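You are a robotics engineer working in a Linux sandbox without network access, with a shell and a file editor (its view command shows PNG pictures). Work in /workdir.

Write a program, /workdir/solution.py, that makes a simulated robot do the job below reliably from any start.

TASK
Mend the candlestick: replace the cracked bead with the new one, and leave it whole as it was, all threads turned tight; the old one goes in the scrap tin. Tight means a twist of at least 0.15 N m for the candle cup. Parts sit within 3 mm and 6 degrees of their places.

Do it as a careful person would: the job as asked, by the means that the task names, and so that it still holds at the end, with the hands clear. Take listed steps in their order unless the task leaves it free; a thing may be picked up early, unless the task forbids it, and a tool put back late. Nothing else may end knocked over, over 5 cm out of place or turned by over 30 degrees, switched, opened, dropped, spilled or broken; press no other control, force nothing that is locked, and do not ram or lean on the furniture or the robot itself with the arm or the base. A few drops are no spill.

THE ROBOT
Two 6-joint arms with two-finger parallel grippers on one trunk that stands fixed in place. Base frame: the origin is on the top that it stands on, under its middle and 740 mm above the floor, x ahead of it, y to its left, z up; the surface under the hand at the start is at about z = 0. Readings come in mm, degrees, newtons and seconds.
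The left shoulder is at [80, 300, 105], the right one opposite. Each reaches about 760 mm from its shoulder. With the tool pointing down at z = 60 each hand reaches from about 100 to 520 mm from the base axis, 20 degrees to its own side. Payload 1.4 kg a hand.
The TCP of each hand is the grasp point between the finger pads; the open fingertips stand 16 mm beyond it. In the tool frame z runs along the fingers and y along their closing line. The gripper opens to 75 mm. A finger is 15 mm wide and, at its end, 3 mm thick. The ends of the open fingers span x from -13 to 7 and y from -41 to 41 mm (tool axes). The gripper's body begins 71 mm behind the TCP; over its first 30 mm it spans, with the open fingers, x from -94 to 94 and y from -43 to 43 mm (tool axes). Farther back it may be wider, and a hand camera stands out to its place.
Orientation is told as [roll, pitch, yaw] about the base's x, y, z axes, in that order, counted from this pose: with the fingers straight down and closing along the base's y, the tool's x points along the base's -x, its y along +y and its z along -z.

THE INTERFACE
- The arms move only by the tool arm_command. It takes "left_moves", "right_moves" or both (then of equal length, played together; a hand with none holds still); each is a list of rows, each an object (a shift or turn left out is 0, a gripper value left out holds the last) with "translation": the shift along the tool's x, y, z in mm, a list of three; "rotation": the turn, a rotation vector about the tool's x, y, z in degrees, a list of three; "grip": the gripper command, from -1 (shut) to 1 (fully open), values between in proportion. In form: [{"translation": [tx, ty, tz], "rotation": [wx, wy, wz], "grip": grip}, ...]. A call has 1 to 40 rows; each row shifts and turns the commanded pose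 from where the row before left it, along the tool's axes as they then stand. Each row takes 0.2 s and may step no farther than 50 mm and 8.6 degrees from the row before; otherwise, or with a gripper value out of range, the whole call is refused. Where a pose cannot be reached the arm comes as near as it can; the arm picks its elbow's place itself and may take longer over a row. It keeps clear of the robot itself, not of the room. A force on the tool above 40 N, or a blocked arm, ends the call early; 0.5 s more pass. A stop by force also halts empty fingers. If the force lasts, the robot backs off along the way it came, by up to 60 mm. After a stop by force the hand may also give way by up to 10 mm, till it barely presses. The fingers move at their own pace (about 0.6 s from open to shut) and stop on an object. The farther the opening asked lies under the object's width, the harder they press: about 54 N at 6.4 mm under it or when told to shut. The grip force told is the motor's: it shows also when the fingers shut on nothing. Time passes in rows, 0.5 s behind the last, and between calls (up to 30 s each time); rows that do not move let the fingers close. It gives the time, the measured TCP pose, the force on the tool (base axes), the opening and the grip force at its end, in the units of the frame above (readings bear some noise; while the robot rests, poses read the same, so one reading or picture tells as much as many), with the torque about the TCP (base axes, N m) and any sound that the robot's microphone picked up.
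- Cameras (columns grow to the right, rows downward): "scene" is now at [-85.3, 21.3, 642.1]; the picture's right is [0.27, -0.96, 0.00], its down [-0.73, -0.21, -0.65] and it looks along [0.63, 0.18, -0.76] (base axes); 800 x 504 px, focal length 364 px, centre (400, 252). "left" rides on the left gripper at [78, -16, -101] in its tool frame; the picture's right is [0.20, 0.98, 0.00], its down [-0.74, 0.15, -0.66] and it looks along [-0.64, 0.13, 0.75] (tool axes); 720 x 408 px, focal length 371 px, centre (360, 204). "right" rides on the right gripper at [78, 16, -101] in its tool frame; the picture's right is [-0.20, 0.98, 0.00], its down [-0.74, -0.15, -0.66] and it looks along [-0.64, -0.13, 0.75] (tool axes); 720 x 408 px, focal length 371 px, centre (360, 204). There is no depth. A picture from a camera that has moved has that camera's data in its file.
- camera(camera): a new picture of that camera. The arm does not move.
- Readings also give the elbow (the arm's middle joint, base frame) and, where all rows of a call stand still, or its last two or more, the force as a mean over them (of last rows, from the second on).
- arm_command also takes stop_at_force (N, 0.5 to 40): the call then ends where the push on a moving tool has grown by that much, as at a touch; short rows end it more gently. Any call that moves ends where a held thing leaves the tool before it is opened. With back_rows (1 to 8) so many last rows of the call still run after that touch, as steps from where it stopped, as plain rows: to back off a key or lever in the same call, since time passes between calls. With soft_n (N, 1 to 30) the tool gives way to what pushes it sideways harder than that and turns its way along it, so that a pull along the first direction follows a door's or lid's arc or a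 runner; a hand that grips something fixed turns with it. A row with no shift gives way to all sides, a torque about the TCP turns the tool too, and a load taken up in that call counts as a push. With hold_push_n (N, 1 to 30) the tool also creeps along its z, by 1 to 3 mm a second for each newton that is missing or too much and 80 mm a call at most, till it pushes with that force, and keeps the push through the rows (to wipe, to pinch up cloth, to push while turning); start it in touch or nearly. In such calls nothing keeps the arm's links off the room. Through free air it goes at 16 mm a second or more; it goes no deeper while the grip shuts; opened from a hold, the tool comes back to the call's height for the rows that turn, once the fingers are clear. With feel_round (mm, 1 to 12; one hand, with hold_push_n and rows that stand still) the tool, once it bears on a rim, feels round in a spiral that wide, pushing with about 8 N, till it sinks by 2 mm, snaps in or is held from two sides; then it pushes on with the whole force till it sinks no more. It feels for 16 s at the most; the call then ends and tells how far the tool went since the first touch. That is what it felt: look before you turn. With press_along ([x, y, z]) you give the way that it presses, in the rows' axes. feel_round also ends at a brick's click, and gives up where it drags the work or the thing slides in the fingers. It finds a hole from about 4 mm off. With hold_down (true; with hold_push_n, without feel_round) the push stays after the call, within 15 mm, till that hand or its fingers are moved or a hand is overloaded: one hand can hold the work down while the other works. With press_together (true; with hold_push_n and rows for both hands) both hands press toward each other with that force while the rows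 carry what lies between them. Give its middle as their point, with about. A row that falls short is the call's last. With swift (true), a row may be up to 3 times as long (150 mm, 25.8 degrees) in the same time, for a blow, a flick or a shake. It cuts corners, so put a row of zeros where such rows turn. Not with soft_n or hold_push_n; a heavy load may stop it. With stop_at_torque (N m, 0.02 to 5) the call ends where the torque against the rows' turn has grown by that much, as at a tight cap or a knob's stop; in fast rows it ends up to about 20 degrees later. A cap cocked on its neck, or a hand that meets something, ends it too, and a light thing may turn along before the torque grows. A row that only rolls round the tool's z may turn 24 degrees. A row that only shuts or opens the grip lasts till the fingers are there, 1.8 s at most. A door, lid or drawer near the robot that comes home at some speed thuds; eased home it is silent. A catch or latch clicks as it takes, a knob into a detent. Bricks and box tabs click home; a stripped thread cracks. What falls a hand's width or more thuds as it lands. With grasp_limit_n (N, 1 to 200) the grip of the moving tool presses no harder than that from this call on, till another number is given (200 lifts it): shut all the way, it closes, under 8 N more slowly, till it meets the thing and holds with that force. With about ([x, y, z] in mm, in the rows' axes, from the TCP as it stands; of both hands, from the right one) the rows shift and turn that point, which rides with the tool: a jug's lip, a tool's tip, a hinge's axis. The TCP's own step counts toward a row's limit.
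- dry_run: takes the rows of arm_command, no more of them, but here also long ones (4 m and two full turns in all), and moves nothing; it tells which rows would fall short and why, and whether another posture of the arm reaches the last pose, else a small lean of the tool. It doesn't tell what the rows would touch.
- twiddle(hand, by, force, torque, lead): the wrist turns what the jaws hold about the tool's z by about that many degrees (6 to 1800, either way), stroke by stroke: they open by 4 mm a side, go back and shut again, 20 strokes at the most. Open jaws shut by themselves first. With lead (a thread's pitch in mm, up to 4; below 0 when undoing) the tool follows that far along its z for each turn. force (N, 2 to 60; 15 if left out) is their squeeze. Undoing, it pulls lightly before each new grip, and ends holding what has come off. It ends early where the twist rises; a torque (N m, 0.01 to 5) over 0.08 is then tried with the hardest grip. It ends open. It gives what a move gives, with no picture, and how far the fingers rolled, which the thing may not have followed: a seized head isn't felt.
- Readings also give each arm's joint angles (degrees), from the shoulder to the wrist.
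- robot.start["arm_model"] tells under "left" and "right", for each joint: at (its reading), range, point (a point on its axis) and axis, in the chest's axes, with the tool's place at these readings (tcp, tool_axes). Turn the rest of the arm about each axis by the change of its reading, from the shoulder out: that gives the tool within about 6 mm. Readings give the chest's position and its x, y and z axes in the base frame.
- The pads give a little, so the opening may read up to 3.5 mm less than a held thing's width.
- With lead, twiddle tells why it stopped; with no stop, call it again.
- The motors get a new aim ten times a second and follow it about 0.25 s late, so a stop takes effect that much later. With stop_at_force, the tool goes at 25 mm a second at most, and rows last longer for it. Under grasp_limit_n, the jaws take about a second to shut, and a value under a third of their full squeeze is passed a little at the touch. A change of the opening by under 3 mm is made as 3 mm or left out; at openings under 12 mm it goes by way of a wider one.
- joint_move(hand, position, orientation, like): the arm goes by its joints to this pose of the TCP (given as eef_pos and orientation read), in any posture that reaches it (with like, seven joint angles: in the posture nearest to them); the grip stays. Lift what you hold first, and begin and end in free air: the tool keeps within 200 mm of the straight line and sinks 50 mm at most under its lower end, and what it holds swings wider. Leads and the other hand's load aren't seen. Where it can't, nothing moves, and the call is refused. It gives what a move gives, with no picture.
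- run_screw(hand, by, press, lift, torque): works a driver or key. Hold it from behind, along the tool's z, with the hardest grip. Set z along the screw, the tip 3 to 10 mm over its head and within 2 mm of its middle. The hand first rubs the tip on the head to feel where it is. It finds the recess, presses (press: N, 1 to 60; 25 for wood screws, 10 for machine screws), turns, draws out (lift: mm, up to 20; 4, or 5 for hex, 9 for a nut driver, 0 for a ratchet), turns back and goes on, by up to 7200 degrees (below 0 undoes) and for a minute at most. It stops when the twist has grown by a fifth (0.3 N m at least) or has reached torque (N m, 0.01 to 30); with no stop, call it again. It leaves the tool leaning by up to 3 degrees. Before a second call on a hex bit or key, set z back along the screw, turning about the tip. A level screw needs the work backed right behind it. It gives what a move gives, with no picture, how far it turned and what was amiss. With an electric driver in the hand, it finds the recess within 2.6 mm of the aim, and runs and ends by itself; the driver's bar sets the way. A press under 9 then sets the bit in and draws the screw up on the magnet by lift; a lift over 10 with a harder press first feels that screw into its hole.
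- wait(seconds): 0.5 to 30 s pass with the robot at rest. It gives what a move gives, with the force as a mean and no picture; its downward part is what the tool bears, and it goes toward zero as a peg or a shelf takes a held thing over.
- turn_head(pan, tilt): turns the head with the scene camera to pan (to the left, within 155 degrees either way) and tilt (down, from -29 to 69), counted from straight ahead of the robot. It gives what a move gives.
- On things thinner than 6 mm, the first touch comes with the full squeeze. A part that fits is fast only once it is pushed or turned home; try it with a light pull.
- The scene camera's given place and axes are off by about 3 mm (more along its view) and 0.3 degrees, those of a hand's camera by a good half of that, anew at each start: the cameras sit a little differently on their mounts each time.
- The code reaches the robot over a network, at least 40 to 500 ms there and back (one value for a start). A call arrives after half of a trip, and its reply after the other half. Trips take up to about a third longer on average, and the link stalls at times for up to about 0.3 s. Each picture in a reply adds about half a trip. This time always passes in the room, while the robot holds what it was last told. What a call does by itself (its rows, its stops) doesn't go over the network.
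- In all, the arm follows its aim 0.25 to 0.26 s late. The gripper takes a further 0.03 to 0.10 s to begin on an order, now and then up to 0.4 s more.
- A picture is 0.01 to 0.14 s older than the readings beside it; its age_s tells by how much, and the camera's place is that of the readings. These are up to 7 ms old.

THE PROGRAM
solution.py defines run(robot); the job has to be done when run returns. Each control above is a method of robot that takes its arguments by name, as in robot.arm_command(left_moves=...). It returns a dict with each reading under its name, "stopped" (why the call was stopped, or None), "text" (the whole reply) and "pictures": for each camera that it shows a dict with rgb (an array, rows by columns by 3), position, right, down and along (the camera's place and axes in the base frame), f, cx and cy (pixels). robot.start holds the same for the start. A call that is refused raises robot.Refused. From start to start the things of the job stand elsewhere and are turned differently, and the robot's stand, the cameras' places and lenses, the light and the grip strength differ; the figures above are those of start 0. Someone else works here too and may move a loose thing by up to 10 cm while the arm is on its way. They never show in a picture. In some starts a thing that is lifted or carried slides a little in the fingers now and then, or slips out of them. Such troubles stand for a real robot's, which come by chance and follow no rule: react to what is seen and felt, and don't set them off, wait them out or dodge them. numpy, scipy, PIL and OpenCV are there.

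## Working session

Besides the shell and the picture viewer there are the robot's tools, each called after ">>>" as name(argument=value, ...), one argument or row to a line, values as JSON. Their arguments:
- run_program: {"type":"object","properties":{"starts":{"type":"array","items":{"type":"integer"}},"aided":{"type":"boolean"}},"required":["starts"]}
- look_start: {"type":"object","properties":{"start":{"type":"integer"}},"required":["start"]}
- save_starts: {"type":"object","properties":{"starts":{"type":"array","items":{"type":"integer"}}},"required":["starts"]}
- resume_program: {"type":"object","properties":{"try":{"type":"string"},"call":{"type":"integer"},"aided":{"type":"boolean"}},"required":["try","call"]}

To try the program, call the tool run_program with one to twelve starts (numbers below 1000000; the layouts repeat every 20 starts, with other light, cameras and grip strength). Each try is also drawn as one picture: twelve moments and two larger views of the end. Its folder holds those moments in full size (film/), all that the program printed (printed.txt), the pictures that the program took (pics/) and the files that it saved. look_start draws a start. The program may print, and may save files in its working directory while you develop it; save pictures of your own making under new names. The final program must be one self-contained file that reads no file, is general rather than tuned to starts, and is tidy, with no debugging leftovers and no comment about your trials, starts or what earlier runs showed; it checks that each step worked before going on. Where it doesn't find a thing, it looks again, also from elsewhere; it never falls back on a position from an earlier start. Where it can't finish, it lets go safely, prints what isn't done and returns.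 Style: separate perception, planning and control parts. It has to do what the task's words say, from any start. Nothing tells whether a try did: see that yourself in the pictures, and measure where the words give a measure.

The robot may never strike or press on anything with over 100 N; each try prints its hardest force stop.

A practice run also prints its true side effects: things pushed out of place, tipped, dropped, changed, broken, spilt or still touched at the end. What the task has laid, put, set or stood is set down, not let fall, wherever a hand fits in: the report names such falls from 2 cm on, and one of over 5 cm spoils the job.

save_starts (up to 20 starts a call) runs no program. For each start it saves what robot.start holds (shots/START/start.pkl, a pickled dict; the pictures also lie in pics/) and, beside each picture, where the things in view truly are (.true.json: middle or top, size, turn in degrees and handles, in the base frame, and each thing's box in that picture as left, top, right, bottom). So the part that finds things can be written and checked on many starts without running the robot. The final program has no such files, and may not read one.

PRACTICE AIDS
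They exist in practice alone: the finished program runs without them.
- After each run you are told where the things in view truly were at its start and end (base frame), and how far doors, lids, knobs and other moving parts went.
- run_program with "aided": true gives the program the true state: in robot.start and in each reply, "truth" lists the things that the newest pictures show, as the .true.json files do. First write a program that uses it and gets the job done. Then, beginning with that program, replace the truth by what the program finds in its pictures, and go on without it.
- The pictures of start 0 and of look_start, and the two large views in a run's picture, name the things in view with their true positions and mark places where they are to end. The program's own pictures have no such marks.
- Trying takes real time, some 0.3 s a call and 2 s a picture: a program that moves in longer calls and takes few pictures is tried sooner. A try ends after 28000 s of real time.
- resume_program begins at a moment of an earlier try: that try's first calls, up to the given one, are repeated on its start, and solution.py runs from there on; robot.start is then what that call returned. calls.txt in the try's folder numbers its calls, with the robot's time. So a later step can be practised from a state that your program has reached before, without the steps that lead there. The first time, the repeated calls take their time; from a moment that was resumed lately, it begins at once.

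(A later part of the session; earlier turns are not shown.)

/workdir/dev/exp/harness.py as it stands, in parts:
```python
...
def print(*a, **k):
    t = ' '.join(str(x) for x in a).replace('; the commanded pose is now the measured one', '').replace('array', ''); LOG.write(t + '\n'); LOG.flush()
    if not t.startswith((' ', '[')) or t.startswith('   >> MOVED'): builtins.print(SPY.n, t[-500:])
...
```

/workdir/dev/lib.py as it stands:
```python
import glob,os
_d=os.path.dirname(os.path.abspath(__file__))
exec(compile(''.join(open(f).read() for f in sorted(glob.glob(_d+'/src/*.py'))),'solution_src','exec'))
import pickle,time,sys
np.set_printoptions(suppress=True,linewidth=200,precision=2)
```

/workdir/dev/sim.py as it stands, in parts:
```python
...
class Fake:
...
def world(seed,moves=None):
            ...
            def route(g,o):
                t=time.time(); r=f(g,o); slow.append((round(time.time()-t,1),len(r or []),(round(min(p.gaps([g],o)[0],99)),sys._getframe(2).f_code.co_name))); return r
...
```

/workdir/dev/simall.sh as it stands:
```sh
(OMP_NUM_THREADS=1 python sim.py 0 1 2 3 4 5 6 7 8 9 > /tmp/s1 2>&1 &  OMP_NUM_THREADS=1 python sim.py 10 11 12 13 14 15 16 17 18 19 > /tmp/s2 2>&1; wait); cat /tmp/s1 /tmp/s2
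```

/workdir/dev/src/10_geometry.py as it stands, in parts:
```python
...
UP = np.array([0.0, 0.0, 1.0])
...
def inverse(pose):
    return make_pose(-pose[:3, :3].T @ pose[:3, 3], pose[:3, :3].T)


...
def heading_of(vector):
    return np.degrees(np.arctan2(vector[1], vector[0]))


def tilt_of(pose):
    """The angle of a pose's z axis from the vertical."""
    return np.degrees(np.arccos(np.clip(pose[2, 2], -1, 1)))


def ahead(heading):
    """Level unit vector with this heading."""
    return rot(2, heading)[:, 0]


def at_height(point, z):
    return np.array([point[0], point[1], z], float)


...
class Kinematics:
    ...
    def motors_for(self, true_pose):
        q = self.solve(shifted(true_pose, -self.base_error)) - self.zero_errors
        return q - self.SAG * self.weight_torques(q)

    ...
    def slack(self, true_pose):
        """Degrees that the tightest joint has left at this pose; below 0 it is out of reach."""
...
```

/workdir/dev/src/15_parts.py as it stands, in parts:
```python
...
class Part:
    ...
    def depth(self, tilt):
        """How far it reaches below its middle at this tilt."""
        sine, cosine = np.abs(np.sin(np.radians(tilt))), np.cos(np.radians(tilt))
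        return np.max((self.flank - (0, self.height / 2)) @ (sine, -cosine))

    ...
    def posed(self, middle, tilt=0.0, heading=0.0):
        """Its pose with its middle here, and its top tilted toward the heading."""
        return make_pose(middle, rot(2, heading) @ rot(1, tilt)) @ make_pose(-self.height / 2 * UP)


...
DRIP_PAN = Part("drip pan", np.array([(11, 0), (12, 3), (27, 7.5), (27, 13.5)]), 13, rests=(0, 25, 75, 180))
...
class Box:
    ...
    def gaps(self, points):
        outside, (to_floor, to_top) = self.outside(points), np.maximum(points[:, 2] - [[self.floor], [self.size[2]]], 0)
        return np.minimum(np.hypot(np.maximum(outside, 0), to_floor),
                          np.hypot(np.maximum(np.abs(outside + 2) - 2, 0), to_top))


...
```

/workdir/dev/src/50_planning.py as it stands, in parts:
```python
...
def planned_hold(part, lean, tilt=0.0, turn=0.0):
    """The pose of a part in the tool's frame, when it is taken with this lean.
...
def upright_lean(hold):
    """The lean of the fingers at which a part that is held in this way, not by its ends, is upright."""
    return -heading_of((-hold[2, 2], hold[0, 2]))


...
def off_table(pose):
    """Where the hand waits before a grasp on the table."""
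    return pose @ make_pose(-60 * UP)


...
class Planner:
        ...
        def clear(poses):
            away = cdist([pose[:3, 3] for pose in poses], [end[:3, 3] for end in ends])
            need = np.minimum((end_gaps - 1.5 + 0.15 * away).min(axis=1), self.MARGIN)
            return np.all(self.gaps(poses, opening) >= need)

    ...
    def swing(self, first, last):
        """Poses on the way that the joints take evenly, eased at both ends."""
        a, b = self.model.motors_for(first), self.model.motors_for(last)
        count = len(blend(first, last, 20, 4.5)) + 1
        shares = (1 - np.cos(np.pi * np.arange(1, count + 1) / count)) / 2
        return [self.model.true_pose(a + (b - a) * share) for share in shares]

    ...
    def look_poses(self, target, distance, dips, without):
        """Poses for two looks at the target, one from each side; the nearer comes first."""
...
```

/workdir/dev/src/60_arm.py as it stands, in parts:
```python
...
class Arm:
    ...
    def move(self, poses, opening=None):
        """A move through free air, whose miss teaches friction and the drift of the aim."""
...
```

```bash
cd /workdir/dev; cat py; cat t8.py | head -20; bash simall.sh | cut -c1-260
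```

```text
#!/bin/bash
cd /workdir/dev; PYTHONPATH=.:$PYTHONPATH python "$@"
from lib import *
import json,glob
LAY=[]
for s in range(20):
    d={}
    for f in glob.glob(f'../shots/{s}/pics/*.true.json'):
        j=json.load(open(f)); j=j if isinstance(j,list) else j.get('things',j)
        for t in j:
            if 'centre' in t: d[t['name']]=t
    LAY.append(d)
if __name__=='__main__':
  st=pickle.load(open('../shots/17/start.pkl','rb')); K=Kinematics('right',st); print(K.limits)
  for s,d in enumerate(LAY):
    if 'candlestick foot' not in d: print(s,d.keys()); continue
    c=at_height(d['candlestick foot']['centre'],0); b=heading_of(c-K.base); o=[]
    for roll in(90,-90):
      for dh in(-20,0,20,40):
        R=leaning(b+dh,55)@rot(2,roll); tip=c-ahead(b+dh)*24+[0,0,18]
        o.append(round(K.slack(make_pose(tip-R@[0,0,16],R))))
    print(s,c,round(b),o,[ (d[n]['centre'][:2],d[n]['yaw']) for n in('scrap tin','black bead pad','candlestick leaflet') if n in d])
0 [310. 150.] ok 415 3350 53 few 0 [('stroke', 100), 107, 107, 112, 112, 112, 112, 112, ('stroke', 100)] slowest (0.4, 2, (31, 'park')) legs 3 gap (19, '_look_at') {'parking_pose': 0.2, 'spots': [(-10, 345), (-43, 435), (-4, 420), (32, 315), (-16, 420), (47, 3
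1 [226. -52.] ok 436 3527 53 few 0 [('stroke', 100), 111, 111, 111, 111, 111, 111, 111, ('stroke', 100)] slowest (0.6, 3, (20, '_look_at')) legs 3 gap (8, '_pick_up') {'parking_pose': 0.3, 'spots': [(-43, 330), (-1, 330), (-49, 420), (-52, 495), (-37, 405), (1
2 [193. 152.] ok 423 3523 49 few 0 [('stroke', 100), 227, 112, 112, 112, 107, 117, 122, ('stroke', 100)] slowest (0.6, 3, (41, 'take_from_rod')) legs 3 gap (17, '_pick_up') {'parking_pose': 0.1, 'spots': [(-19, 285), (-4, 345), (-25, 360), (-37, 435), (35, 285
3 [127. 107.] ok 458 3772 51 few 1 [('stroke', 90), 257, 256, 132, 257, 242, 242, 227, ('stroke', 90)] slowest (1.1, 3, (40, 'take_from_rod')) legs 3 gap (17, '_look_at') {'parking_pose': 0.4, 'spots': [(-43, 285), (-25, 315), (-7, 315), (8, 345), (-46, 375), 
4 [243.  39.] ok 415 3272 53 few 0 [('stroke', 100), 107, 107, 107, 107, 107, 107, 107, ('stroke', 100)] slowest (0.6, 2, (35, 'take_from_rod')) legs 2 gap (17, '_look_at') {'parking_pose': 0.2, 'spots': [(-37, 375), (-28, 450), (-7, 345), (8, 315), (-40, 465)
5 [313. 192.] ok 416 3398 53 few 0 [('stroke', 100), 106, 111, 111, 106, 106, 106, 106, ('stroke', 100)] slowest (0.3, 2, (23, 'thread_on')) legs 2 gap (19, '_pick_up') {'parking_pose': 0.2, 'spots': [(-40, 405), (23, 315), (41, 315), (-46, 480), (-7, 360), (2
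6 [342. 126.] ok 415 3315 53 few 0 [('stroke', 100), 108, 108, 108, 108, 108, 108, 108, ('stroke', 100)] slowest (0.5, 2, (41, 'take_from_rod')) legs 2 gap (18, '_look_at') {'parking_pose': 0.2, 'spots': [(-13, 390), (17, 315), (-40, 480), (14, 405), (5, 450),
7 [318. 116.] ok 411 3362 53 few 0 [('stroke', 100), 104, 104, 104, 104, 104, 104, 104, ('stroke', 100)] slowest (0.4, 2, (27, 'thread_on')) legs 2 gap (17, '_look_at') {'parking_pose': 0.3, 'spots': [(-16, 375), (-43, 495), (20, 315), (35, 315), (14, 390), (2
8 [206. 147.] ok 424 3505 49 few 0 [('stroke', 100), 108, 108, 108, 108, 103, 103, 118, ('stroke', 100)] slowest (0.7, 3, (41, 'take_from_rod')) legs 3 gap (16, 'thread_on') {'parking_pose': 0.2, 'spots': [(11, 285), (-55, 420), (-28, 420), (5, 360), (-40, 435
9 [168.  94.] ok 412 3540 49 few 0 [('stroke', 100), 242, 242, 242, 107, 107, 107, 107, ('stroke', 100)] slowest (0.3, 2, (76, '_look_at')) legs 2 gap (14, '_reach_for_cup') {'parking_pose': 0.2, 'spots': [(-7, 285), (-19, 375), (-46, 450), (-55, 480), (11, 30
10 [179.  68.] ok 447 3647 57 few 0 [('stroke', 100), 240, 240, 120, 120, 120, 120, 120, ('stroke', 100)] slowest (1.5, 2, (29, '_look_at')) legs 3 gap (4, '_pick_up') {'parking_pose': 0.1, 'spots': [(-37, 285), (-19, 315), (-46, 360), (-46, 450), (-34, 375), 
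11 [202.  73.] ok 431 3554 53 few 0 [('stroke', 100), 232, 232, 112, 112, 127, 127, 127, ('stroke', 100)] slowest (2.7, 3, (37, '_look_at')) legs 3 gap (16, '_pick_up') {'parking_pose': 0.2, 'spots': [(-34, 300), (-16, 330), (-40, 375), (-40, 480), (-28, 390),
12 [235.  59.] FAIL the left hand has no clear way threaded 7 _look_at go 3 56 1 few 0 [] slowest (4.1, 0, (21, '_look_at')) legs 1 gap (21, '_look_at') {} 4
13 [342. 137.] ok 413 3330 53 few 0 [('stroke', 100), 107, 107, 107, 107, 107, 107, 107, ('stroke', 100)] slowest (0.2, 3, (48, 'take_from_rod')) legs 3 gap (18, '_pick_up') {'parking_pose': 0.2, 'spots': [(5, 315), (-40, 465), (20, 315), (14, 390), (35, 300),
14 [294. 161.] ok 426 3443 53 few 0 [('stroke', 100), 104, 104, 109, 109, 104, 104, 104, ('stroke', 100)] slowest (0.5, 2, (13, 'park')) legs 2 gap (13, 'park') {'parking_pose': 0.1, 'spots': [(-13, 375), (-43, 420), (-1, 405), (23, 315), (11, 375), (-55, 450)
15 [179.   0.] ok 453 3340 53 few 0 [('stroke', 80), 117, 117, 117, 117, 117, 117, 117, ('stroke', 80)] slowest (0.3, 2, (97, 'rest')) legs 2 gap (15, '_pick_up') {'parking_pose': 0.1, 'spots': [(-43, 285), (-52, 420), (-37, 360), (-43, 495), (-25, 375), (8, 3
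16 [384. 106.] ok 420 3364 52 few 1 [('stroke', 100), 112, 112, 112, 112, 112, 112, 112, ('stroke', 100)] slowest (0.8, 3, (56, '_look_at')) legs 3 gap (6, '_pick_up') {'parking_pose': 0.1, 'spots': [(-13, 390), (-1, 450), (-19, 480), (17, 330), (-40, 495), (3
17 [280.  71.] ok 414 3297 53 few 0 [('stroke', 100), 105, 105, 105, 105, 105, 105, 105, ('stroke', 100)] slowest (0.3, 2, (55, '_look_at')) legs 2 gap (19, '_look_at') {'parking_pose': 0.2, 'spots': [(-28, 375), (5, 345), (-55, 465), (20, 315), (-31, 465), (-
18 [390.  93.] ok 410 3274 52 few 1 [('stroke', 100), 112, 112, 112, 112, 112, 112, 112, ('stroke', 100)] slowest (0.4, 2, (48, 'take_from_rod')) legs 2 gap (6, '_pick_up') {'parking_pose': 0.1, 'spots': [(-13, 360), (-7, 450), (-19, 450), (20, 315), (5, 420),
19 [322.  50.] ok 433 3369 56 few 1 [('stroke', 100), 107, 107, 107, 107, 107, 107, 107, ('stroke', 100)] slowest (0.5, 2, (33, 'park')) legs 2 gap (18, '_look_at') {'parking_pose': 0.6, 'spots': [(-22, 330), (35, 315), (-76, 315), (17, 390), (-7, 285), (-52, 
```

```bash
cd /workdir/dev; cat src/30_outlines.py src/40_things.py
```

```text
# ======================================================================================
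# Perception, part 2: fitting the outline of a turned shape to the edges in pictures.
# ======================================================================================


def outline(profile, eye, spacing=1.5):
    """The edges that an eye sees of a turned shape: points and directions, in the shape's frame."""
    profile = profile[np.r_[True, np.linalg.norm(np.diff(profile, axis=0), axis=1) > 1e-6]]
    steps = np.diff(profile, axis=0)
    normals = unit(steps)[:, ::-1] * (1, -1)
    distance, bearing = np.hypot(eye[0], eye[1]), np.arctan2(eye[1], eye[0])
    # A band between two corners faces the eye where  across * cos(angle from the eye) > rise.
    across = normals[:, 0] * distance
    rise = normals[:, 0] * profile[:-1, 0] + normals[:, 1] * (profile[:-1, 1] - eye[2])
    rows = []                                     # radius, height, angle, and the edge's direction
    for n, (radius, height) in enumerate(profile):
        angles = np.linspace(-np.pi, np.pi, int(2 * np.pi * radius / spacing), endpoint=False)
        bands = slice(max(n - 1, 0), n + 1)
        facing = across[bands, None] * np.cos(angles) > rise[bands, None]
        sharp = len(facing) == 1 or normals[n - 1] @ normals[n] < 0.72
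        rows += [(radius, height, angle, 0, 1, 0) for angle in angles[facing.any(0) & (sharp | ~facing.all(0))]]
    for n in np.flatnonzero(np.abs(rise) < across):
        count = max(1, round(np.linalg.norm(steps[n]) / spacing))
        rows += [(*(profile[n] + steps[n] * (k + 0.5) / count), side * np.arccos(rise[n] / across[n]),
                  steps[n, 0], 0, steps[n, 1]) for k in range(count) for side in (-1, 1)]
    radius, height, angle, outward, around, upward = np.array(rows).T
    c, s = np.cos(angle + bearing), np.sin(angle + bearing)
    points = np.c_[radius * c, radius * s, height]
    directions = unit(np.c_[outward * c - around * s, outward * s + around * c, upward])
    way = points[:, None] + unit(eye - points)[:, None] * np.geomspace(1.5, 120, 36)[:, None]
    reach = np.interp(way[..., 2], profile[:, 1] + 1e-6 * np.arange(len(profile)), profile[:, 0], 0, 0)
    seen = np.all(np.hypot(way[..., 0], way[..., 1]) > reach - 0.4, axis=1)
    return points[seen], directions[seen]


class Edges:
    """The colour edges of one view, at several sharpnesses.

    Nothing can be seen in the hidden pixels; those that are taken show something else than what is sought.
    """

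    def __init__(self, view, hidden, taken=False):
        self.view, self.hidden, self.taken = view, hidden, taken
        self.tensors = {}

    def without(self, taken):
        return Edges(self.view, self.hidden, taken)

    def _tensor(self, blur):
        """For each pixel xx, xy and yy of the colour's slope, scaled to about 1 on the crest of an edge."""
        if blur not in self.tensors:
            colour = cv2.GaussianBlur(self.view.rgb.astype(np.float32), (0, 0), blur)
            grey = colour.mean(axis=2, keepdims=True)
            x, y = (cv2.Sobel(colour - 0.6 * grey, cv2.CV_32F, n, 1 - n, ksize=1) * np.hypot(blur, 1.0)
                    / (grey + 0.25 * grey.mean()) for n in (1, 0))
            tensor = np.dstack([(x * x).sum(2), (x * y).sum(2), (y * y).sum(2)])
            strength = tensor[..., 0] + tensor[..., 2]
            strength = (strength + cv2.dilate(strength, np.ones((2 * round(blur) + 1,) * 2))) / 2
            tensor /= (strength + 0.05 * np.sqrt(strength) + 0.03 ** 2)[..., None]
            tensor[self.hidden | self.taken] = 0
            self.tensors[blur] = tensor
        return self.tensors[blur]

    def sees(self, points):
        pixels = np.float32(self.view.project(points))[None]
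        return cv2.remap(np.uint8(~self.hidden), pixels, None, cv2.INTER_NEAREST)[0] > 0

    def support(self, points, directions, shifts, blur):
        """For each shift of the edge points, how well each lies on an edge that runs its way."""
        along = unit(np.einsum("nij,nj->ni", pixel_slopes(self.view, points), directions)).astype(np.float32)
        local = (np.float32(apply(inverse(self.view.pose), points).T)
                 + np.float32(shifts @ self.view.pose[:3, :3])[..., None])
        flat = self.view.focal * local[:, :2] / np.maximum(local[:, 2:], 1)
        columns, rows = (np.float32(flat[:, n] + self.view.centre[n]) for n in (0, 1))
        xx, xy, yy = np.moveaxis(cv2.remap(self._tensor(blur), columns, rows, cv2.INTER_LINEAR), 2, 0)
        lengthwise = xx * along[:, 0] ** 2 + 2 * xy * along[:, 0] * along[:, 1] + yy * along[:, 1] ** 2
        return xx + yy - 2 * lengthwise


def outline_support(profile, pose, edges, shifts, blur_mm):
    """Mean support of what the views see of a shape's outline, for each of its shifts."""
    total, count = np.zeros(len(shifts)), 0
    for view_edges in edges:
        eye = apply(inverse(pose), view_edges.view.origin)
        points, directions = outline(profile, eye, max(1.2, blur_mm))
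        pixels = blur_mm * view_edges.view.focal / np.linalg.norm(eye)
        blur = 0.8 * 1.6 ** np.clip(round(np.log(pixels / 0.8) / np.log(1.6)), 0, 4)
        total += view_edges.support(apply(pose, points), directions @ pose[:3, :3].T, shifts, blur).sum(axis=1)
        count += len(points) * max(view_edges.sees(apply(pose, points)).mean(), 0.3)
    return total / count


def fit_outline(profile, pose, edges, reach, axes=None, finest=0.2, trust=0.0):
    """The pose of a shape that fits the views best, and how well (0 to 1).

    It is sought within reach (mm along the given axes, or else its own). A fit that lies more than
    a few millimetres from the given pose has to be better by the share trust.
    """
    spans, axes = np.array(reach, float), pose[:3, :3] if axes is None else axes
    step, best = max(0.5, 2 * finest), np.zeros(3)
    while np.prod(2 * (spans // step) + 1) > 4000:
        step *= 1.15
    ranges = [np.arange(-(span // step), span // step + 1) * step for span in spans]
    while True:
        offsets = np.array(list(itertools.product(*ranges)))
        scores = outline_support(profile, pose, edges, offsets @ axes.T, 0.7 * step)
        nearness = np.exp(-np.sum((best + offsets) ** 2, axis=1) / 50)
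        winner = np.argmax(scores * (1 + trust * nearness))
        pose, best = shifted(pose, axes @ offsets[winner]), best + offsets[winner]
        if step <= finest:
            return pose, scores[winner]
        step /= 2
        ranges = [[k * step for k in range(-3, 4) if abs(at + k * step) <= span] for at, span in zip(best, spans)]


def sight(profile, pose, edges, reach):
    """Like fit_outline in one view: reach is across it, along it and up."""
    return fit_outline(profile, pose, [edges], reach, rot(2, heading_of(pose[:3, 3] - edges.view.origin) - 90))


def fit_box(box, near, edges, reach=15):
    """The box set near this place, and turned, so that its rim lies on the edges in the view."""
    corners, sides = box.rim[:, 0], box.rim[:, 1] - box.rim[:, 0]
    rim = np.vstack([corners + sides * share for share in np.linspace(0.1, 0.9, 15)])
    steps = np.arange(-reach, reach + 1, 1.5)
    places = at_height(near, 0) + np.array(list(itertools.product(steps, steps, [0])))
    headings = np.arange(0, 180, 3)
    scores = np.array([edges.support(rim @ turn, np.tile(unit(sides), (15, 1)) @ turn, places, 0.8).mean(axis=1)
                       for turn in (rot(2, -heading) for heading in headings)])
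    heading, place = np.unravel_index(scores.argmax(), scores.shape)
    return replace(box, place=places[place], heading=headings[heading])
# ======================================================================================
# Perception, part 3: finding things on the table.
# ======================================================================================

LEAFLET_HALF_SIZE = np.array([235.0, 170.0])
WORK_AREA = [np.array([x, y, 0.0]) for x in range(110, 480, 90) for y in range(-160, 320, 90)]


def covered_by(view, spheres):
    """Mask of the pixels that these spheres (rows of x, y, z, radius) cover."""
    mask = np.zeros(view.rgb.shape[:2], np.uint8)
    depths = apply(inverse(view.pose), spheres[:, :3])[:, 2]
    for pixel, depth, radius in zip(view.project(spheres[:, :3]), depths, spheres[:, 3]):
        if depth > radius + 45:
            cv2.circle(mask, tuple(int(n) for n in pixel), int(1.2 * view.focal * radius / depth), 1, -1)
    return mask > 0


def finger_mask(view):
    """Mask of what is as dark as the fingers, with its edges."""
    level = cv2.GaussianBlur(view.rgb.max(axis=2), (0, 0), 0.8)
    dark = np.uint8(level < 0.3 * np.percentile(level, 80))
    return cv2.dilate(cv2.morphologyEx(dark, cv2.MORPH_OPEN, np.ones((5, 5))), np.ones((7, 7))) > 0


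def silhouettes(view, poses, boxes=()):
    """Mask of the parts that have these poses, with their edges, and of the rims of the boxes."""
    mask = np.zeros(view.rgb.shape[:2], np.uint8)
    bodies = [apply(pose, [radius * ahead(angle) + z * UP for radius, z in part.flank for angle in range(0, 360, 20)])
              for part, pose in poses.items()]
    bodies += [np.vstack([side, side - 8 * UP]) for box in boxes for side in box.rim]
    for points in bodies:
        if apply(inverse(view.pose), points)[:, 2].min() > 30:
            cv2.fillConvexPoly(mask, cv2.convexHull(np.int32(view.project(points))), 1)
    return cv2.dilate(mask, np.ones((7, 7))) > 0


def search_outline(profile, edges, places, reach):
    """The best fit of an upright shape within reach (mm) of any of these places."""
    fits = [fit_outline(profile, make_pose(place), edges, (reach, reach, 0), finest=1.5) for place in places]
    return max(fits, key=lambda fit: fit[1])


def find_rod(profile, stick, edges):
    """The candlestick's place where the sights of two level views to its upper end cross.

    Its height is that which the second view gives it.
    """
    eyes, level = np.array([one.view.origin for one in edges]) * (1, 1, 0), stick[2]
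    for reach in (15, 4):
        fits = [sight(upper_end(profile), make_pose(at_height(stick, level)), one, (reach, 0, 4.5)) for one in edges]
        places = np.array([pose[:3, 3] for pose, _ in fits])
        stick = at_height(crossing(eyes, places * (1, 1, 0) - eyes), places[1, 2])
    return stick, min(score for _, score in fits)


def find_in_jaws(part, pose, own_view, side_view, reach):
    """The pose of a held part by a view from the side, and by the hand's own view for its place across."""
    own, side = (Edges(view, finger_mask(view)) for view in (own_view, side_view))
    pose, score = fit_outline(part.profile, pose, [side], (reach, 0, 9), trust=0.5)
    own_pose, own_score = sight(part.profile, pose, own, (3, 0, 3))
    places = np.array([own_pose[:3, 3], pose[:3, 3]]) * (1, 1, 0)
    eyes = np.array([own_view.origin, side_view.origin]) * (1, 1, 0)
    return shifted(pose, (crossing(eyes, places - eyes) - places[1]) / 2), (score + own_score) / 2


def find_lying(part, middle, edges, floor):
    """The pose of a part near this place, whichever way it lies, and how well it fits the views.

    Each view is fitted by itself; the place is where their lines of sight cross. With one view, the part is
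    taken to lie on the given level.
    """
    def fit(attitude, reach, finest):
        guess = middle
        if len(edges) == 1:
            guess = edges[0].view.on_level(edges[0].view.project(middle), floor + part.depth(attitude[0]))
        poses, scores = zip(*(fit_outline(part.profile, part.posed(guess, *attitude), [one], (reach, reach, 0),
                                          one.view.pose[:3, :3], finest) for one in edges))
        darkness = np.mean([bore_darkness(part, pose, one.view) for pose, one in zip(poses, edges)])
        merit = np.mean(scores) * (1 + 0.1 * (attitude[0] == 0)) + 0.1 * darkness
        middles = np.array([part.middle(pose) for pose in poses])
        return merit, np.mean(scores), crossing(eyes, middles - eyes) if len(edges) == 2 else middles[0], attitude

    eyes = np.array([one.view.origin for one in edges])
    resting = [(tilt, heading) for tilt in part.rests for heading in (range(0, 360, 20) if tilt % 180 else [0])]
    for reach, finest in ((18, 1), (7, 0.5)):
        fits = sorted((fit(attitude, reach, finest) for attitude in resting), key=lambda one: -one[0])
        _, score, middle, attitude = fits[0]
        resting = [(0, 0)] + [one[3] for one in fits[:10]]
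    for step in (10, 5) if attitude[0] % 180 else ():
        near = itertools.product(*(angle + np.array([-step, 0, step]) for angle in attitude))
        _, score, middle, attitude = max((fit(one, 6, 0.5) for one in near), key=lambda one: one[0])
    plausible = (abs(middle[2] - floor - part.depth(attitude[0])) < 16
                 and all(colour_at(one.view, middle) == part.colour for one in edges))
    return part.posed(middle, *attitude), score * plausible


def bore_darkness(part, pose, view):
    """How much darker than its surroundings (0 to 1) the view is where it should look into the bore."""
    facing = unit(view.origin - pose[:3, 3]) @ pose[:3, 2]
    ring = [radius * ahead(angle) for radius in (1, 7) for angle in range(0, 360, 45)]
    pixels = np.float32(view.project(apply(pose, ring + part.height * (facing > 0) * UP)))
    inner, outer = cv2.remap(view.rgb, pixels.reshape(2, 8, 2), None, cv2.INTER_LINEAR).max(axis=2).mean(axis=1)
    return np.clip(1 - (inner + 1) / (outer + 1), 0, 1) * (abs(facing) > 0.2)


def bare_rod_support(edges, seat, length):
    """How well the view shows both edges of the bare rod, over this length above a place on it."""
    sideways = ahead(heading_of(seat - edges.view.origin) + 90)
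    axis = seat + np.arange(2, length - 1.5, 0.5)[:, None] * UP
    shifts = np.arange(-2, 2.1, 0.25)[:, None] * sideways
    supports = [edges.support(axis + side * ROD_RADIUS * sideways, np.tile(UP, (len(axis), 1)), shifts, 0.8)
                for side in (-0.95, 0.95)]
    return np.mean(supports, axis=2).min(axis=0).max()


def sits_on_rod(part, seat, edges):
    """Whether the views show this part at this place, rather than bare rod (which the cup's flutes mimic)."""
    _, support = fit_outline(part.profile, make_pose(seat), edges, (1, 1, 3), finest=0.5)
    if part is not CUP:
        support -= np.mean([bare_rod_support(one, seat, part.height) for one in edges])
    return support > 0.15


def colour_mask(view, colour):
    red, green, blue = np.moveaxis(cv2.GaussianBlur(view.rgb, (0, 0), 1).astype(np.float32), 2, 0)
    mask = red > 2.2 * green + 8 if colour == "red" else green > 1.15 * np.maximum(red, blue) + 6
    return cv2.morphologyEx(mask.astype(np.uint8), cv2.MORPH_CLOSE, np.ones((5, 5), np.uint8))


def colour_at(view, point):
    """The colour of a part with its middle at this point."""
    disc = cv2.circle(np.zeros(view.rgb.shape[:2], np.uint8), np.int32(view.project(point)).tolist(),
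                      round(10 * view.focal / np.linalg.norm(point - view.origin)), 1, -1)
    return next((colour for colour in ("green", "red")
                 if np.sum(colour_mask(view, colour) * disc) > 0.4 * disc.sum()), "silver")


def shows_tin(edges, place):
    """Whether the red of the tin reaches all round this place, as far as that can be seen."""
    rows, columns = np.nonzero(colour_mask(edges.view, "red"))
    pixels = np.c_[columns, rows]
    pixels = pixels[np.linalg.norm((edges.view.on_level(pixels, 15) - place)[:, :2], axis=1) < 95]
    ring = np.array([at_height(place + 32 * ahead(angle), z) for angle in range(0, 360, 15) for z in (4, 28)])
    seen = edges.view.project(ring[edges.sees(ring)])
    if len(pixels) < 1000 or len(seen) < 10:
        return False
    hull = cv2.convexHull(np.float32(pixels))
    return np.mean([cv2.pointPolygonTest(hull, pixel, False) > 0 for pixel in seen]) > 0.9


def coloured_blobs(view, colour, height, leaflet):
    """Places and areas (square mm) of the red or green patches, taken to lie at this height."""
    blobs = []
    for contour in cv2.findContours(colour_mask(view, colour), cv2.RETR_EXTERNAL, cv2.CHAIN_APPROX_SIMPLE)[0]:
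        pixels = cv2.convexHull(contour)[:, 0]
        moments = cv2.moments(np.float32(view.on_level(pixels, height)[:, :2]))
        if moments["m00"] > 100 and view.shows(pixels).all():
            place = np.array([moments["m10"], moments["m01"], 0]) / moments["m00"] + height * UP
            if np.linalg.norm(place) < 800 and not behind_leaflet(view.origin, place, leaflet):
                blobs.append((at_height(place, 0), moments["m00"]))
    return sorted(blobs, key=lambda blob: -blob[1])


def behind_leaflet(eye, point, leaflet):
    first, last = apply(inverse(leaflet), [eye, point])
    if not first[2] < 0 < last[2]:
        return False
    return np.all(np.abs(first + (last - first) * first[2] / (first[2] - last[2]))[:2] < LEAFLET_HALF_SIZE)


def find_tin(edges, leaflet):
    """The tin, if the view shows all of it."""
    for place, area in coloured_blobs(edges.view, "red", 15, leaflet):
        round_it = np.array([place + 70 * ahead(angle) for angle in range(0, 360, 20)])
        if 7500 < area < 16000 and edges.sees(round_it).all():
            return fit_box(TIN, place, edges)
    return None


def find_green_beads(view, leaflet, least_area=350):
    """Places of the green beads; the cracked one shows less green than the new one does."""
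    return [place for place, area in coloured_blobs(view, "green", 18, leaflet) if least_area < area < 4000]


def wood_mask(view):
    """Mask of what has the colour that most of the table before the robot has."""
    colour = np.log(cv2.GaussianBlur(view.rgb, (0, 0), 1.5) + 4.0)
    warmth, greenness = colour[..., 0] - colour[..., 2], colour[..., 1] - colour[..., ::2].mean(axis=2)
    places = view.on_level(np.indices(view.size).T, 0)
    middle = np.linalg.norm(places - (200, 0, 0), axis=2) < 200
    return ((np.abs(warmth - np.median(warmth[middle]) - 0.1) < 0.32)
            & (np.abs(greenness - np.median(greenness[middle])) < 0.1))


def changed_places(before, after, boxes):
    """Where something small lies that an earlier view from the same pose lacks, on the wood or the boxes."""
    first, last = (np.log(cv2.GaussianBlur(np.float32(one.view.rgb), (0, 0), 1) + 12) for one in (before, after))
    change = np.uint8(np.clip(128 + 200 * (last - first), 0, 255))
    change = cv2.absdiff(change, cv2.medianBlur(change, 35)).max(axis=2) / 200
    places = after.view.on_level(np.indices(after.view.size).T, 12)
    ground = ndimage.binary_erosion(wood_mask(before.view), iterations=3)
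    ground |= np.min([box.outside(places) for box in boxes], axis=0) < 25
    boldness = cv2.GaussianBlur(np.maximum(change - 0.05, 0) * (ground & ~before.hidden & ~before.taken), (0, 0), 4)
    peaks = (boldness == cv2.dilate(boldness, np.ones((15, 15)))) & (boldness > 0.008)
    return list(places[peaks][np.argsort(-boldness[peaks])])


class Tabletop:
    """Where the bare wood of the table has been seen."""

    CELL, CORNER, CELLS = 5.0, np.array([-100.0, -700.0]), (160, 280)

    def __init__(self):
        self.bare = np.zeros(self.CELLS, bool)
        self.points = np.dstack([*(np.indices(self.CELLS) * self.CELL + self.CORNER[:, None, None]),
                                 np.zeros(self.CELLS)])

    def add(self, view):
        self.bare |= cv2.remap(np.uint8(wood_mask(view)), np.float32(view.project(self.points)), None,
                               cv2.INTER_NEAREST) > 0

    def left_edge(self):
        """How far to the left the table has been seen to reach; there it meets the wall."""
        strip = (self.points[:, 0, 0] > 380) & (self.points[:, 0, 0] < 600)
        return max(self.points[0, self.bare[strip].mean(axis=0) > 0.5, 1], default=0)

    def are_bare(self, places, radius):
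        """For each place, whether the wood has been seen all round it."""
        disc = cv2.getStructuringElement(cv2.MORPH_ELLIPSE, (2 * round(radius / self.CELL) + 1,) * 2)
        share = cv2.filter2D(np.float32(self.bare), -1, disc / disc.sum(), borderType=cv2.BORDER_CONSTANT)
        return ndimage.map_coordinates(share, ((places[:, :2] - self.CORNER) / self.CELL).T, order=0) > 0.96
```

```bash
cd /workdir/dev; cat > t56.py <<'P'
from sim import *
R,M=world(12); S=M.scout; lay=M.layout; a=M.left; p=S.plan[a]
poses=p.look_poses(at_height(lay.stick,85),290,(20,10,32,0),['stack'])
for P in poses: print(P[:3,3].round(),round(heading_of(P[:3,2])),round(tilt_of(P)),a.model.motors_for(P).round(),p.gaps([P],75))
print(a.goal.round())
for P in poses:
    legs=p.route(P,75); print(legs and len(legs))
    if legs:
        for l in legs: a.move(l,75)
    else:
        sw=p.swing(a.goal_pose,P); print(p.gaps(sw,75).round())
P
./py t56.py
```

```text
[197. 202. 155.] -82 143 [ 15. -35. 124.  75.  56. -62.] [56.7]
[ 82. 114. 101.] -26 123 [121. -22. 137.  73. 147.  99.] [20.89]
[-35. -30. 101.  66.  90.  -0.]
1
None
[54. 46. 35. 19.  6.  4.  7. 22. 22. -3. -9.  1. 15. 23. 21.]
```

```bash
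cd /workdir/dev; grep -v " ok " /tmp/l | cut -c1-200; grep " ok " /tmp/l | awk '{print}' | cut -c1-120 | sort -k2,3 | awk 'NF>10' | head -90
```

```text
0 drip_pan 180 [431.  59.] gap 104 LOOP 16 r-138 96 r-144 102 r-144 102 r-144 102 r-144 102 r-144 102 r-144 102 r-144 102 89
0 drip_pan 180 [303.  52.] gap 51 LOOP 16 r-138 96 r-144 102 r-144 102 r-144 102 r-144 102 r-144 102 r-144 102 r-144 102 59
1 drip_pan 180 [314. -29.] gap 44 LOOP 16 l-138 96 l-138 96 l-138 96 l-138 96 l-138 96 l-138 96 l-138 96 l-138 96 45
2 drip_pan 180 [296. 153.] gap 46 LOOP 16 r-144 102 l-138 96 l-144 102 l-144 102 l-144 102 l-144 102 l-144 102 l-144 102 52
5 candle_cup 180 [355.  93.] gap 61 FAIL a place is out of the left arm's reach 4 r-138 96 r-48 0 13
7 baluster 180 [324. 193.] gap 30 LOOP 16 l-144 108 l-78 72 l-66 72 l-66 72 l-66 72 l-66 72 l-66 72 l-66 72 14
7 baluster 180 [351. 194.] gap 38 LOOP 16 l-138 102 l-78 72 l-66 72 l-66 72 l-66 72 l-66 72 l-66 72 l-66 72 14
7 baluster 180 [328. 219.] gap 33 LOOP 16 l-150 114 l-78 72 l-66 72 l-66 72 l-66 72 l-66 72 l-66 72 l-66 72 14
9 candle_cup 180 [292. 257.] gap 72 FAIL a place is out of the right arm's reach 0  1
11 candle_cup 84 [249.  13.] gap 29 LOOP 16 l-84 72 l-66 72 l-66 72 l-66 72 l-66 72 l-66 72 l-66 72 l-66 72 11
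Traceback (most recent call last):
  File "/workdir/dev/t55.py", line 36, in <module>
    for s in map(int,sys.argv[1:]): trial(s,0,8)
                                    ~~~~~^^^^^^^
  File "/workdir/dev/t55.py", line 15, in trial
    while not M.scrapped: M.next_step()
                          ~~~~~~~~~~~^^
  File "solution_src", line 1869, in next_step
  File "solution_src", line 1943, in take_from_rod
  File "solution_src", line 1604, in locate_stick
  File "solution_src", line 1774, in _look_at
  File "solution_src", line 1584, in go
lib.Trouble: the left hand has no clear way
11 baluster 0 [386. 153.] gap 30 ok 1 l45 0
3 baluster 0 [277.  57.] gap 33 ok 1 l45 0
4 baluster 0 [413. -24.] gap 94 ok 1 l45 0
5 baluster 0 [405. 225.] gap 51 ok 1 l45 0
7 baluster 0 [352. 175.] gap 21 ok 1 l45 0
7 baluster 0 [419. 355.] gap 40 ok 1 l45 0
9 baluster 0 [225.  56.] gap 21 ok 1 l45 1
2 baluster 180 [288. 262.] gap 36 ok 5 l-144 108 l-42 0 l45 10
2 baluster 180 [339. 435.] gap 61 ok 5 l-144 108 l-42 0 l45 10
3 baluster 180 [299.  44.] gap 52 ok 5 l-144 108 l-54 0 l45 14
6 baluster 180 [498. 405.] gap 32 ok 7 l-144 108 l102 72 l-48 0 l45 15
8 baluster 180 [359. -50.] gap 32 ok 5 r-144 108 r54 0 l45 16
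9 baluster 180 [251. 297.] gap 80 ok 5 l-138 102 l48 0 l45 8
1 baluster 84 [282.  32.] gap 31 ok 3 l-42 0 l45 1
11 baluster 84 [395.  90.] gap 44 ok 3 l-42 0 l45 3
2 baluster 84 [204. 265.] gap 30 ok 3 r-42 0 l45 2
2 baluster 84 [242. 465.] gap 80 ok 3 l-48 0 l45 2
3 baluster 84 [216.  91.] gap 37 ok 5 r-72 72 l-54 0 l45 3
6 baluster 84 [487. 276.] gap 62 ok 3 l-42 0 l45 2
7 baluster 84 [423. 146.] gap 34 ok 3 l-54 0 l45 2
9 baluster 84 [85. 95.] gap 36 ok 3 r-36 0 r45 4
10 candle_cup 0 [308. 146.] gap 104 ok 1 l45 0
10 candle_cup 0 [316.  89.] gap 92 ok 1 l45 0
11 candle_cup 0 [293.  59.] gap 45 ok 1 l45 1
2 candle_cup 0 [272. 207.] gap 49 ok 1 l45 0
3 candle_cup 0 [180. 160.] gap 28 ok 1 l45 0
5 candle_cup 0 [275.  50.] gap 99 ok 1 l45 0
8 candle_cup 0 [164. 240.] gap 55 ok 3 l0 0 l45 1
9 candle_cup 0 [229. 210.] gap 38 ok 1 l45 0
1 candle_cup 180 [289.  41.] gap 66 ok 5 l-138 96 l48 0 l45 11
1 candle_cup 180 [306.  48.] gap 81 ok 5 l-138 96 l48 0 l45 12
10 candle_cup 180 [236. 167.] gap 67 ok 7 l-150 108 l114 72 l-36 0 l45 22
2 candle_cup 180 [346. 200.] gap 108 ok 5 r-138 96 r48 0 l45 15
3 candle_cup 180 [147.  38.] gap 25 ok 5 r-144 102 r48 0 l45 17
4 candle_cup 180 [303. 109.] gap 43 ok 7 l-138 96 l-72 72 l-36 0 l45 12
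6 candle_cup 180 [440.  83.] gap 60 ok 5 r-150 108 r48 0 l45 20
6 candle_cup 180 [473. 151.] gap 86 ok 7 l-144 102 l-72 72 l-42 0 l45 18
8 candle_cup 180 [208. 285.] gap 77 ok 7 l162 114 l78 72 l54 0 l45 14
8 candle_cup 180 [245. 205.] gap 23 ok 5 l-132 96 l48 0 l45 14
1 candle_cup 84 [328. 136.] gap 29 ok 3 l-42 0 l45 1
11 candle_cup 84 [245. 125.] gap 20 ok 3 l48 0 l45 3
4 candle_cup 84 [322.  -3.] gap 43 ok 3 r-48 0 r45 2
5 candle_cup 84 [418. 130.] gap 75 ok 7 l102 72 l-66 72 l-48 0 l45 5
8 candle_cup 84 [258. 230.] gap 28 ok 7 l-78 72 r90 72 l-48 0 l45 4
0 drip_pan 0 [418. -14.] gap 100 ok 1 l45 0
0 drip_pan 0 [434. 118.] gap 81 ok 1 l45 0
10 drip_pan 0 [337. 177.] gap 52 ok 1 l45 0
3 drip_pan 0 [217. 102.] gap 35 ok 3 l20 0 l45 1
6 drip_pan 0 [317. 463.] gap 145 ok 1 l45 1
10 lower_collar 0 [327.  81.] gap 30 ok 1 l45 0
11 lower_collar 0 [278. 163.] gap 27 ok 1 l45 1
2 lower_collar 0 [348. 150.] gap 25 ok 1 l45 0
4 lower_collar 0 [454. 213.] gap 55 ok 1 l45 0
8 lower_collar 0 [275. 284.] gap 20 ok 1 l45 0
8 lower_collar 0 [327. 418.] gap 48 ok 1 l45 0
4 lower_collar 90 [368. 137.] gap 36 ok 5 l84 78 l-48 0 l45 8
6 lower_collar 90 [275. 214.] gap 19 ok 3 l-48 0 l45 13
0 new_bead 0 [304. 281.] gap 26 ok 1 l49 0
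0 new_bead 0 [334. 237.] gap 43 ok 1 l49 0
10 new_bead 0 [142. 188.] gap 50 ok 3 l20 0 l49 1
4 new_bead 0 [315.  97.] gap 33 ok 1 l49 0
11 new_bead 40 [283. 215.] gap 50 ok 3 l28 0 l49 2
3 new_bead 40 [142. 233.] gap 37 ok 3 l10 0 l49 1
10 new_bead 65 [203. 152.] gap 41 ok 3 l52 0 l49 10
3 new_bead 65 [198. 232.] gap 90 ok 3 l41 0 l49 1
6 new_bead 65 [403. 254.] gap 27 ok 3 l41 0 l49 2
9 new_bead 65 [232.  29.] gap 45 ok 3 l-41 0 l49 3
0 new_bead 90 [316. 265.] gap 40 ok 5 l78 30 l36 0 l49 5
9 new_bead 90 [282.  60.] gap 29 ok 3 l54 0 l49 5
0 red_bead 0 [394. 193.] gap 30 ok 1 l45 2
1 red_bead 0 [306. -62.] gap 34 ok 1 l45 0
1 red_bead 0 [327. -71.] gap 56 ok 1 l45 0
10 red_bead 40 [334. 140.] gap 31 ok 3 l21 0 l45 2
11 red_bead 40 [349.  37.] gap 87 ok 3 l40 0 l45 3
1 red_bead 65 [285. -68.] gap 14 ok 5 r-65 30 l48 0 l45 3
4 red_bead 65 [279. 130.] gap 16 ok 3 l45 0 l45 1
7 red_bead 65 [401. 110.] gap 36 ok 3 l-35 0 l45 3
9 red_bead 65 [336.  80.] gap 20 ok 3 l-16 0 l45 2
5 red_bead 90 [287. 489.] gap 64 ok 7 l102 54 l66 30 l-30 0 l45 15
6 red_bead 90 [412.  72.] gap 42 ok 5 l90 42 l54 0 l45 12
5 upper_collar 0 [373. -60.] gap 60 ok 1 l45 0
5 upper_collar 0 [379. 140.] gap 37 ok 1 l45 1
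8 upper_collar 0 [282. 315.] gap 49 ok 1 l45 0
4 upper_collar 90 [378. 312.] gap 46 ok 3 l-48 0 l45 8
5 upper_collar 90 [436. -17.] gap 69 ok 3 l-42 0 l45 6
7 upper_collar 90 [347. 230.] gap 19 ok 5 l-60 78 l-48 0 l45 12
```

```bash
cd /workdir/dev; cat > t57.py <<'P'
from sim import *
R,M=world(0); S=M.scout; lay=M.layout; a=M.left; p=S.plan[a]; lay.loose.clear(); lay.stick=np.array([400.,-200,0]); lay.pad=replace(lay.pad,place=np.array([400.,-300,0]))
part=DRIP_PAN
for reach in (280,340,400):
  spot=at_height(a.model.base+reach*ahead(0),0)
  print('reach',reach)
  for lean in (42,48,54,60,66):
    o=[]
    for off in (0,45,-45,90,-90):
        hold=planned_hold(part,lean,180); tool=part.posed(spot+part.depth(180)*UP,180,off)@inverse(hold)
        o.append((round(a.model.slack(tool)),round(p.gaps([tool],75,['table'])[0])))
    print(' pick',lean,round(upright_lean(hold)),round(tool[2,3]),o)
  a.held=part
  for lean in (-42,-48,-54,-60):
    o=[]; a.hold=hold=planned_hold(part,54,180); tilt=upright_lean(hold)-lean
    for off in (90,-90,135,-135):
        tool=part.posed(spot+part.depth(tilt)*UP,tilt,off)@inverse(hold)
        o.append((round(a.model.slack(tool)),round(p.gaps([tool],75,['table'])[0]),round(p.gaps([off_table(tool)],75,['table'])[0])))
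    print(' put',lean,round(tilt),round(tool[2,3]),o)
  a.held=None
P
./py t57.py
```

```text
reach 280
 pick 42 -138 16 [(0, 26), (12, 26), (12, 26), (6, 26), (6, 26)]
 pick 48 -132 15 [(-6, 11), (8, 11), (8, 11), (0, 11), (0, 11)]
 pick 54 -126 14 [(-12, -5), (5, -5), (5, -5), (-7, -5), (-7, -5)]
 pick 60 -120 14 [(-18, -20), (2, -20), (2, -20), (-15, -20), (-15, -20)]
 pick 66 -114 13 [(-24, -35), (-1, -35), (-1, -35), (-23, -35), (-23, -35)]
 put -42 -84 33 [(23, 19, 44), (23, 19, 63), (5, 19, 63), (5, 19, 63)]
 put -48 -78 32 [(20, 7, 29), (20, 7, 47), (3, 7, 47), (3, 7, 47)]
 put -54 -72 30 [(17, -5, 17), (17, -5, 30), (1, -5, 30), (1, -5, 30)]
 put -60 -66 28 [(12, -17, 8), (12, -17, 13), (0, -17, 13), (0, -17, 13)]
reach 340
 pick 42 -138 16 [(12, 26), (24, 26), (24, 26), (9, 26), (9, 26)]
 pick 48 -132 15 [(5, 11), (20, 11), (20, 11), (4, 11), (4, 11)]
 pick 54 -126 14 [(-1, -5), (16, -5), (16, -5), (-2, -5), (-2, -5)]
 pick 60 -120 14 [(-7, -20), (12, -20), (12, -20), (-9, -20), (-9, -20)]
 pick 66 -114 13 [(-12, -35), (8, -35), (8, -35), (-18, -35), (-18, -35)]
 put -42 -84 33 [(20, 19, 49), (20, 19, 63), (2, 19, 63), (2, 19, 63)]
 put -48 -78 32 [(17, 7, 33), (17, 7, 47), (2, 7, 47), (2, 7, 47)]
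 put -54 -72 30 [(13, -5, 21), (13, -5, 30), (1, -5, 30), (1, -5, 30)]
 put -60 -66 28 [(8, -17, 12), (8, -17, 13), (0, -17, 13), (0, -17, 13)]
reach 400
 pick 42 -138 16 [(25, 26), (38, 26), (38, 26), (12, 16), (12, 23)]
 pick 48 -132 15 [(18, 11), (33, 11), (33, 11), (7, 11), (7, 11)]
 pick 54 -126 14 [(12, -5), (28, -5), (28, -5), (2, -5), (2, -5)]
 pick 60 -120 14 [(6, -20), (24, -20), (24, -20), (-5, -20), (-5, -20)]
 pick 66 -114 13 [(1, -35), (20, -35), (20, -35), (-13, -35), (-13, -35)]
 put -42 -84 33 [(14, 19, 53), (14, 17, 42), (-4, 19, 63), (-4, 19, 63)]
 put -48 -78 32 [(11, 7, 37), (11, 7, 36), (-5, 7, 47), (-5, 7, 47)]
 put -54 -72 30 [(6, -5, 24), (6, -5, 27), (-6, -5, 30), (-6, -5, 30)]
 put -60 -66 28 [(1, -17, 13), (1, -17, 13), (-9, -17, 13), (-9, -17, 13)]
```

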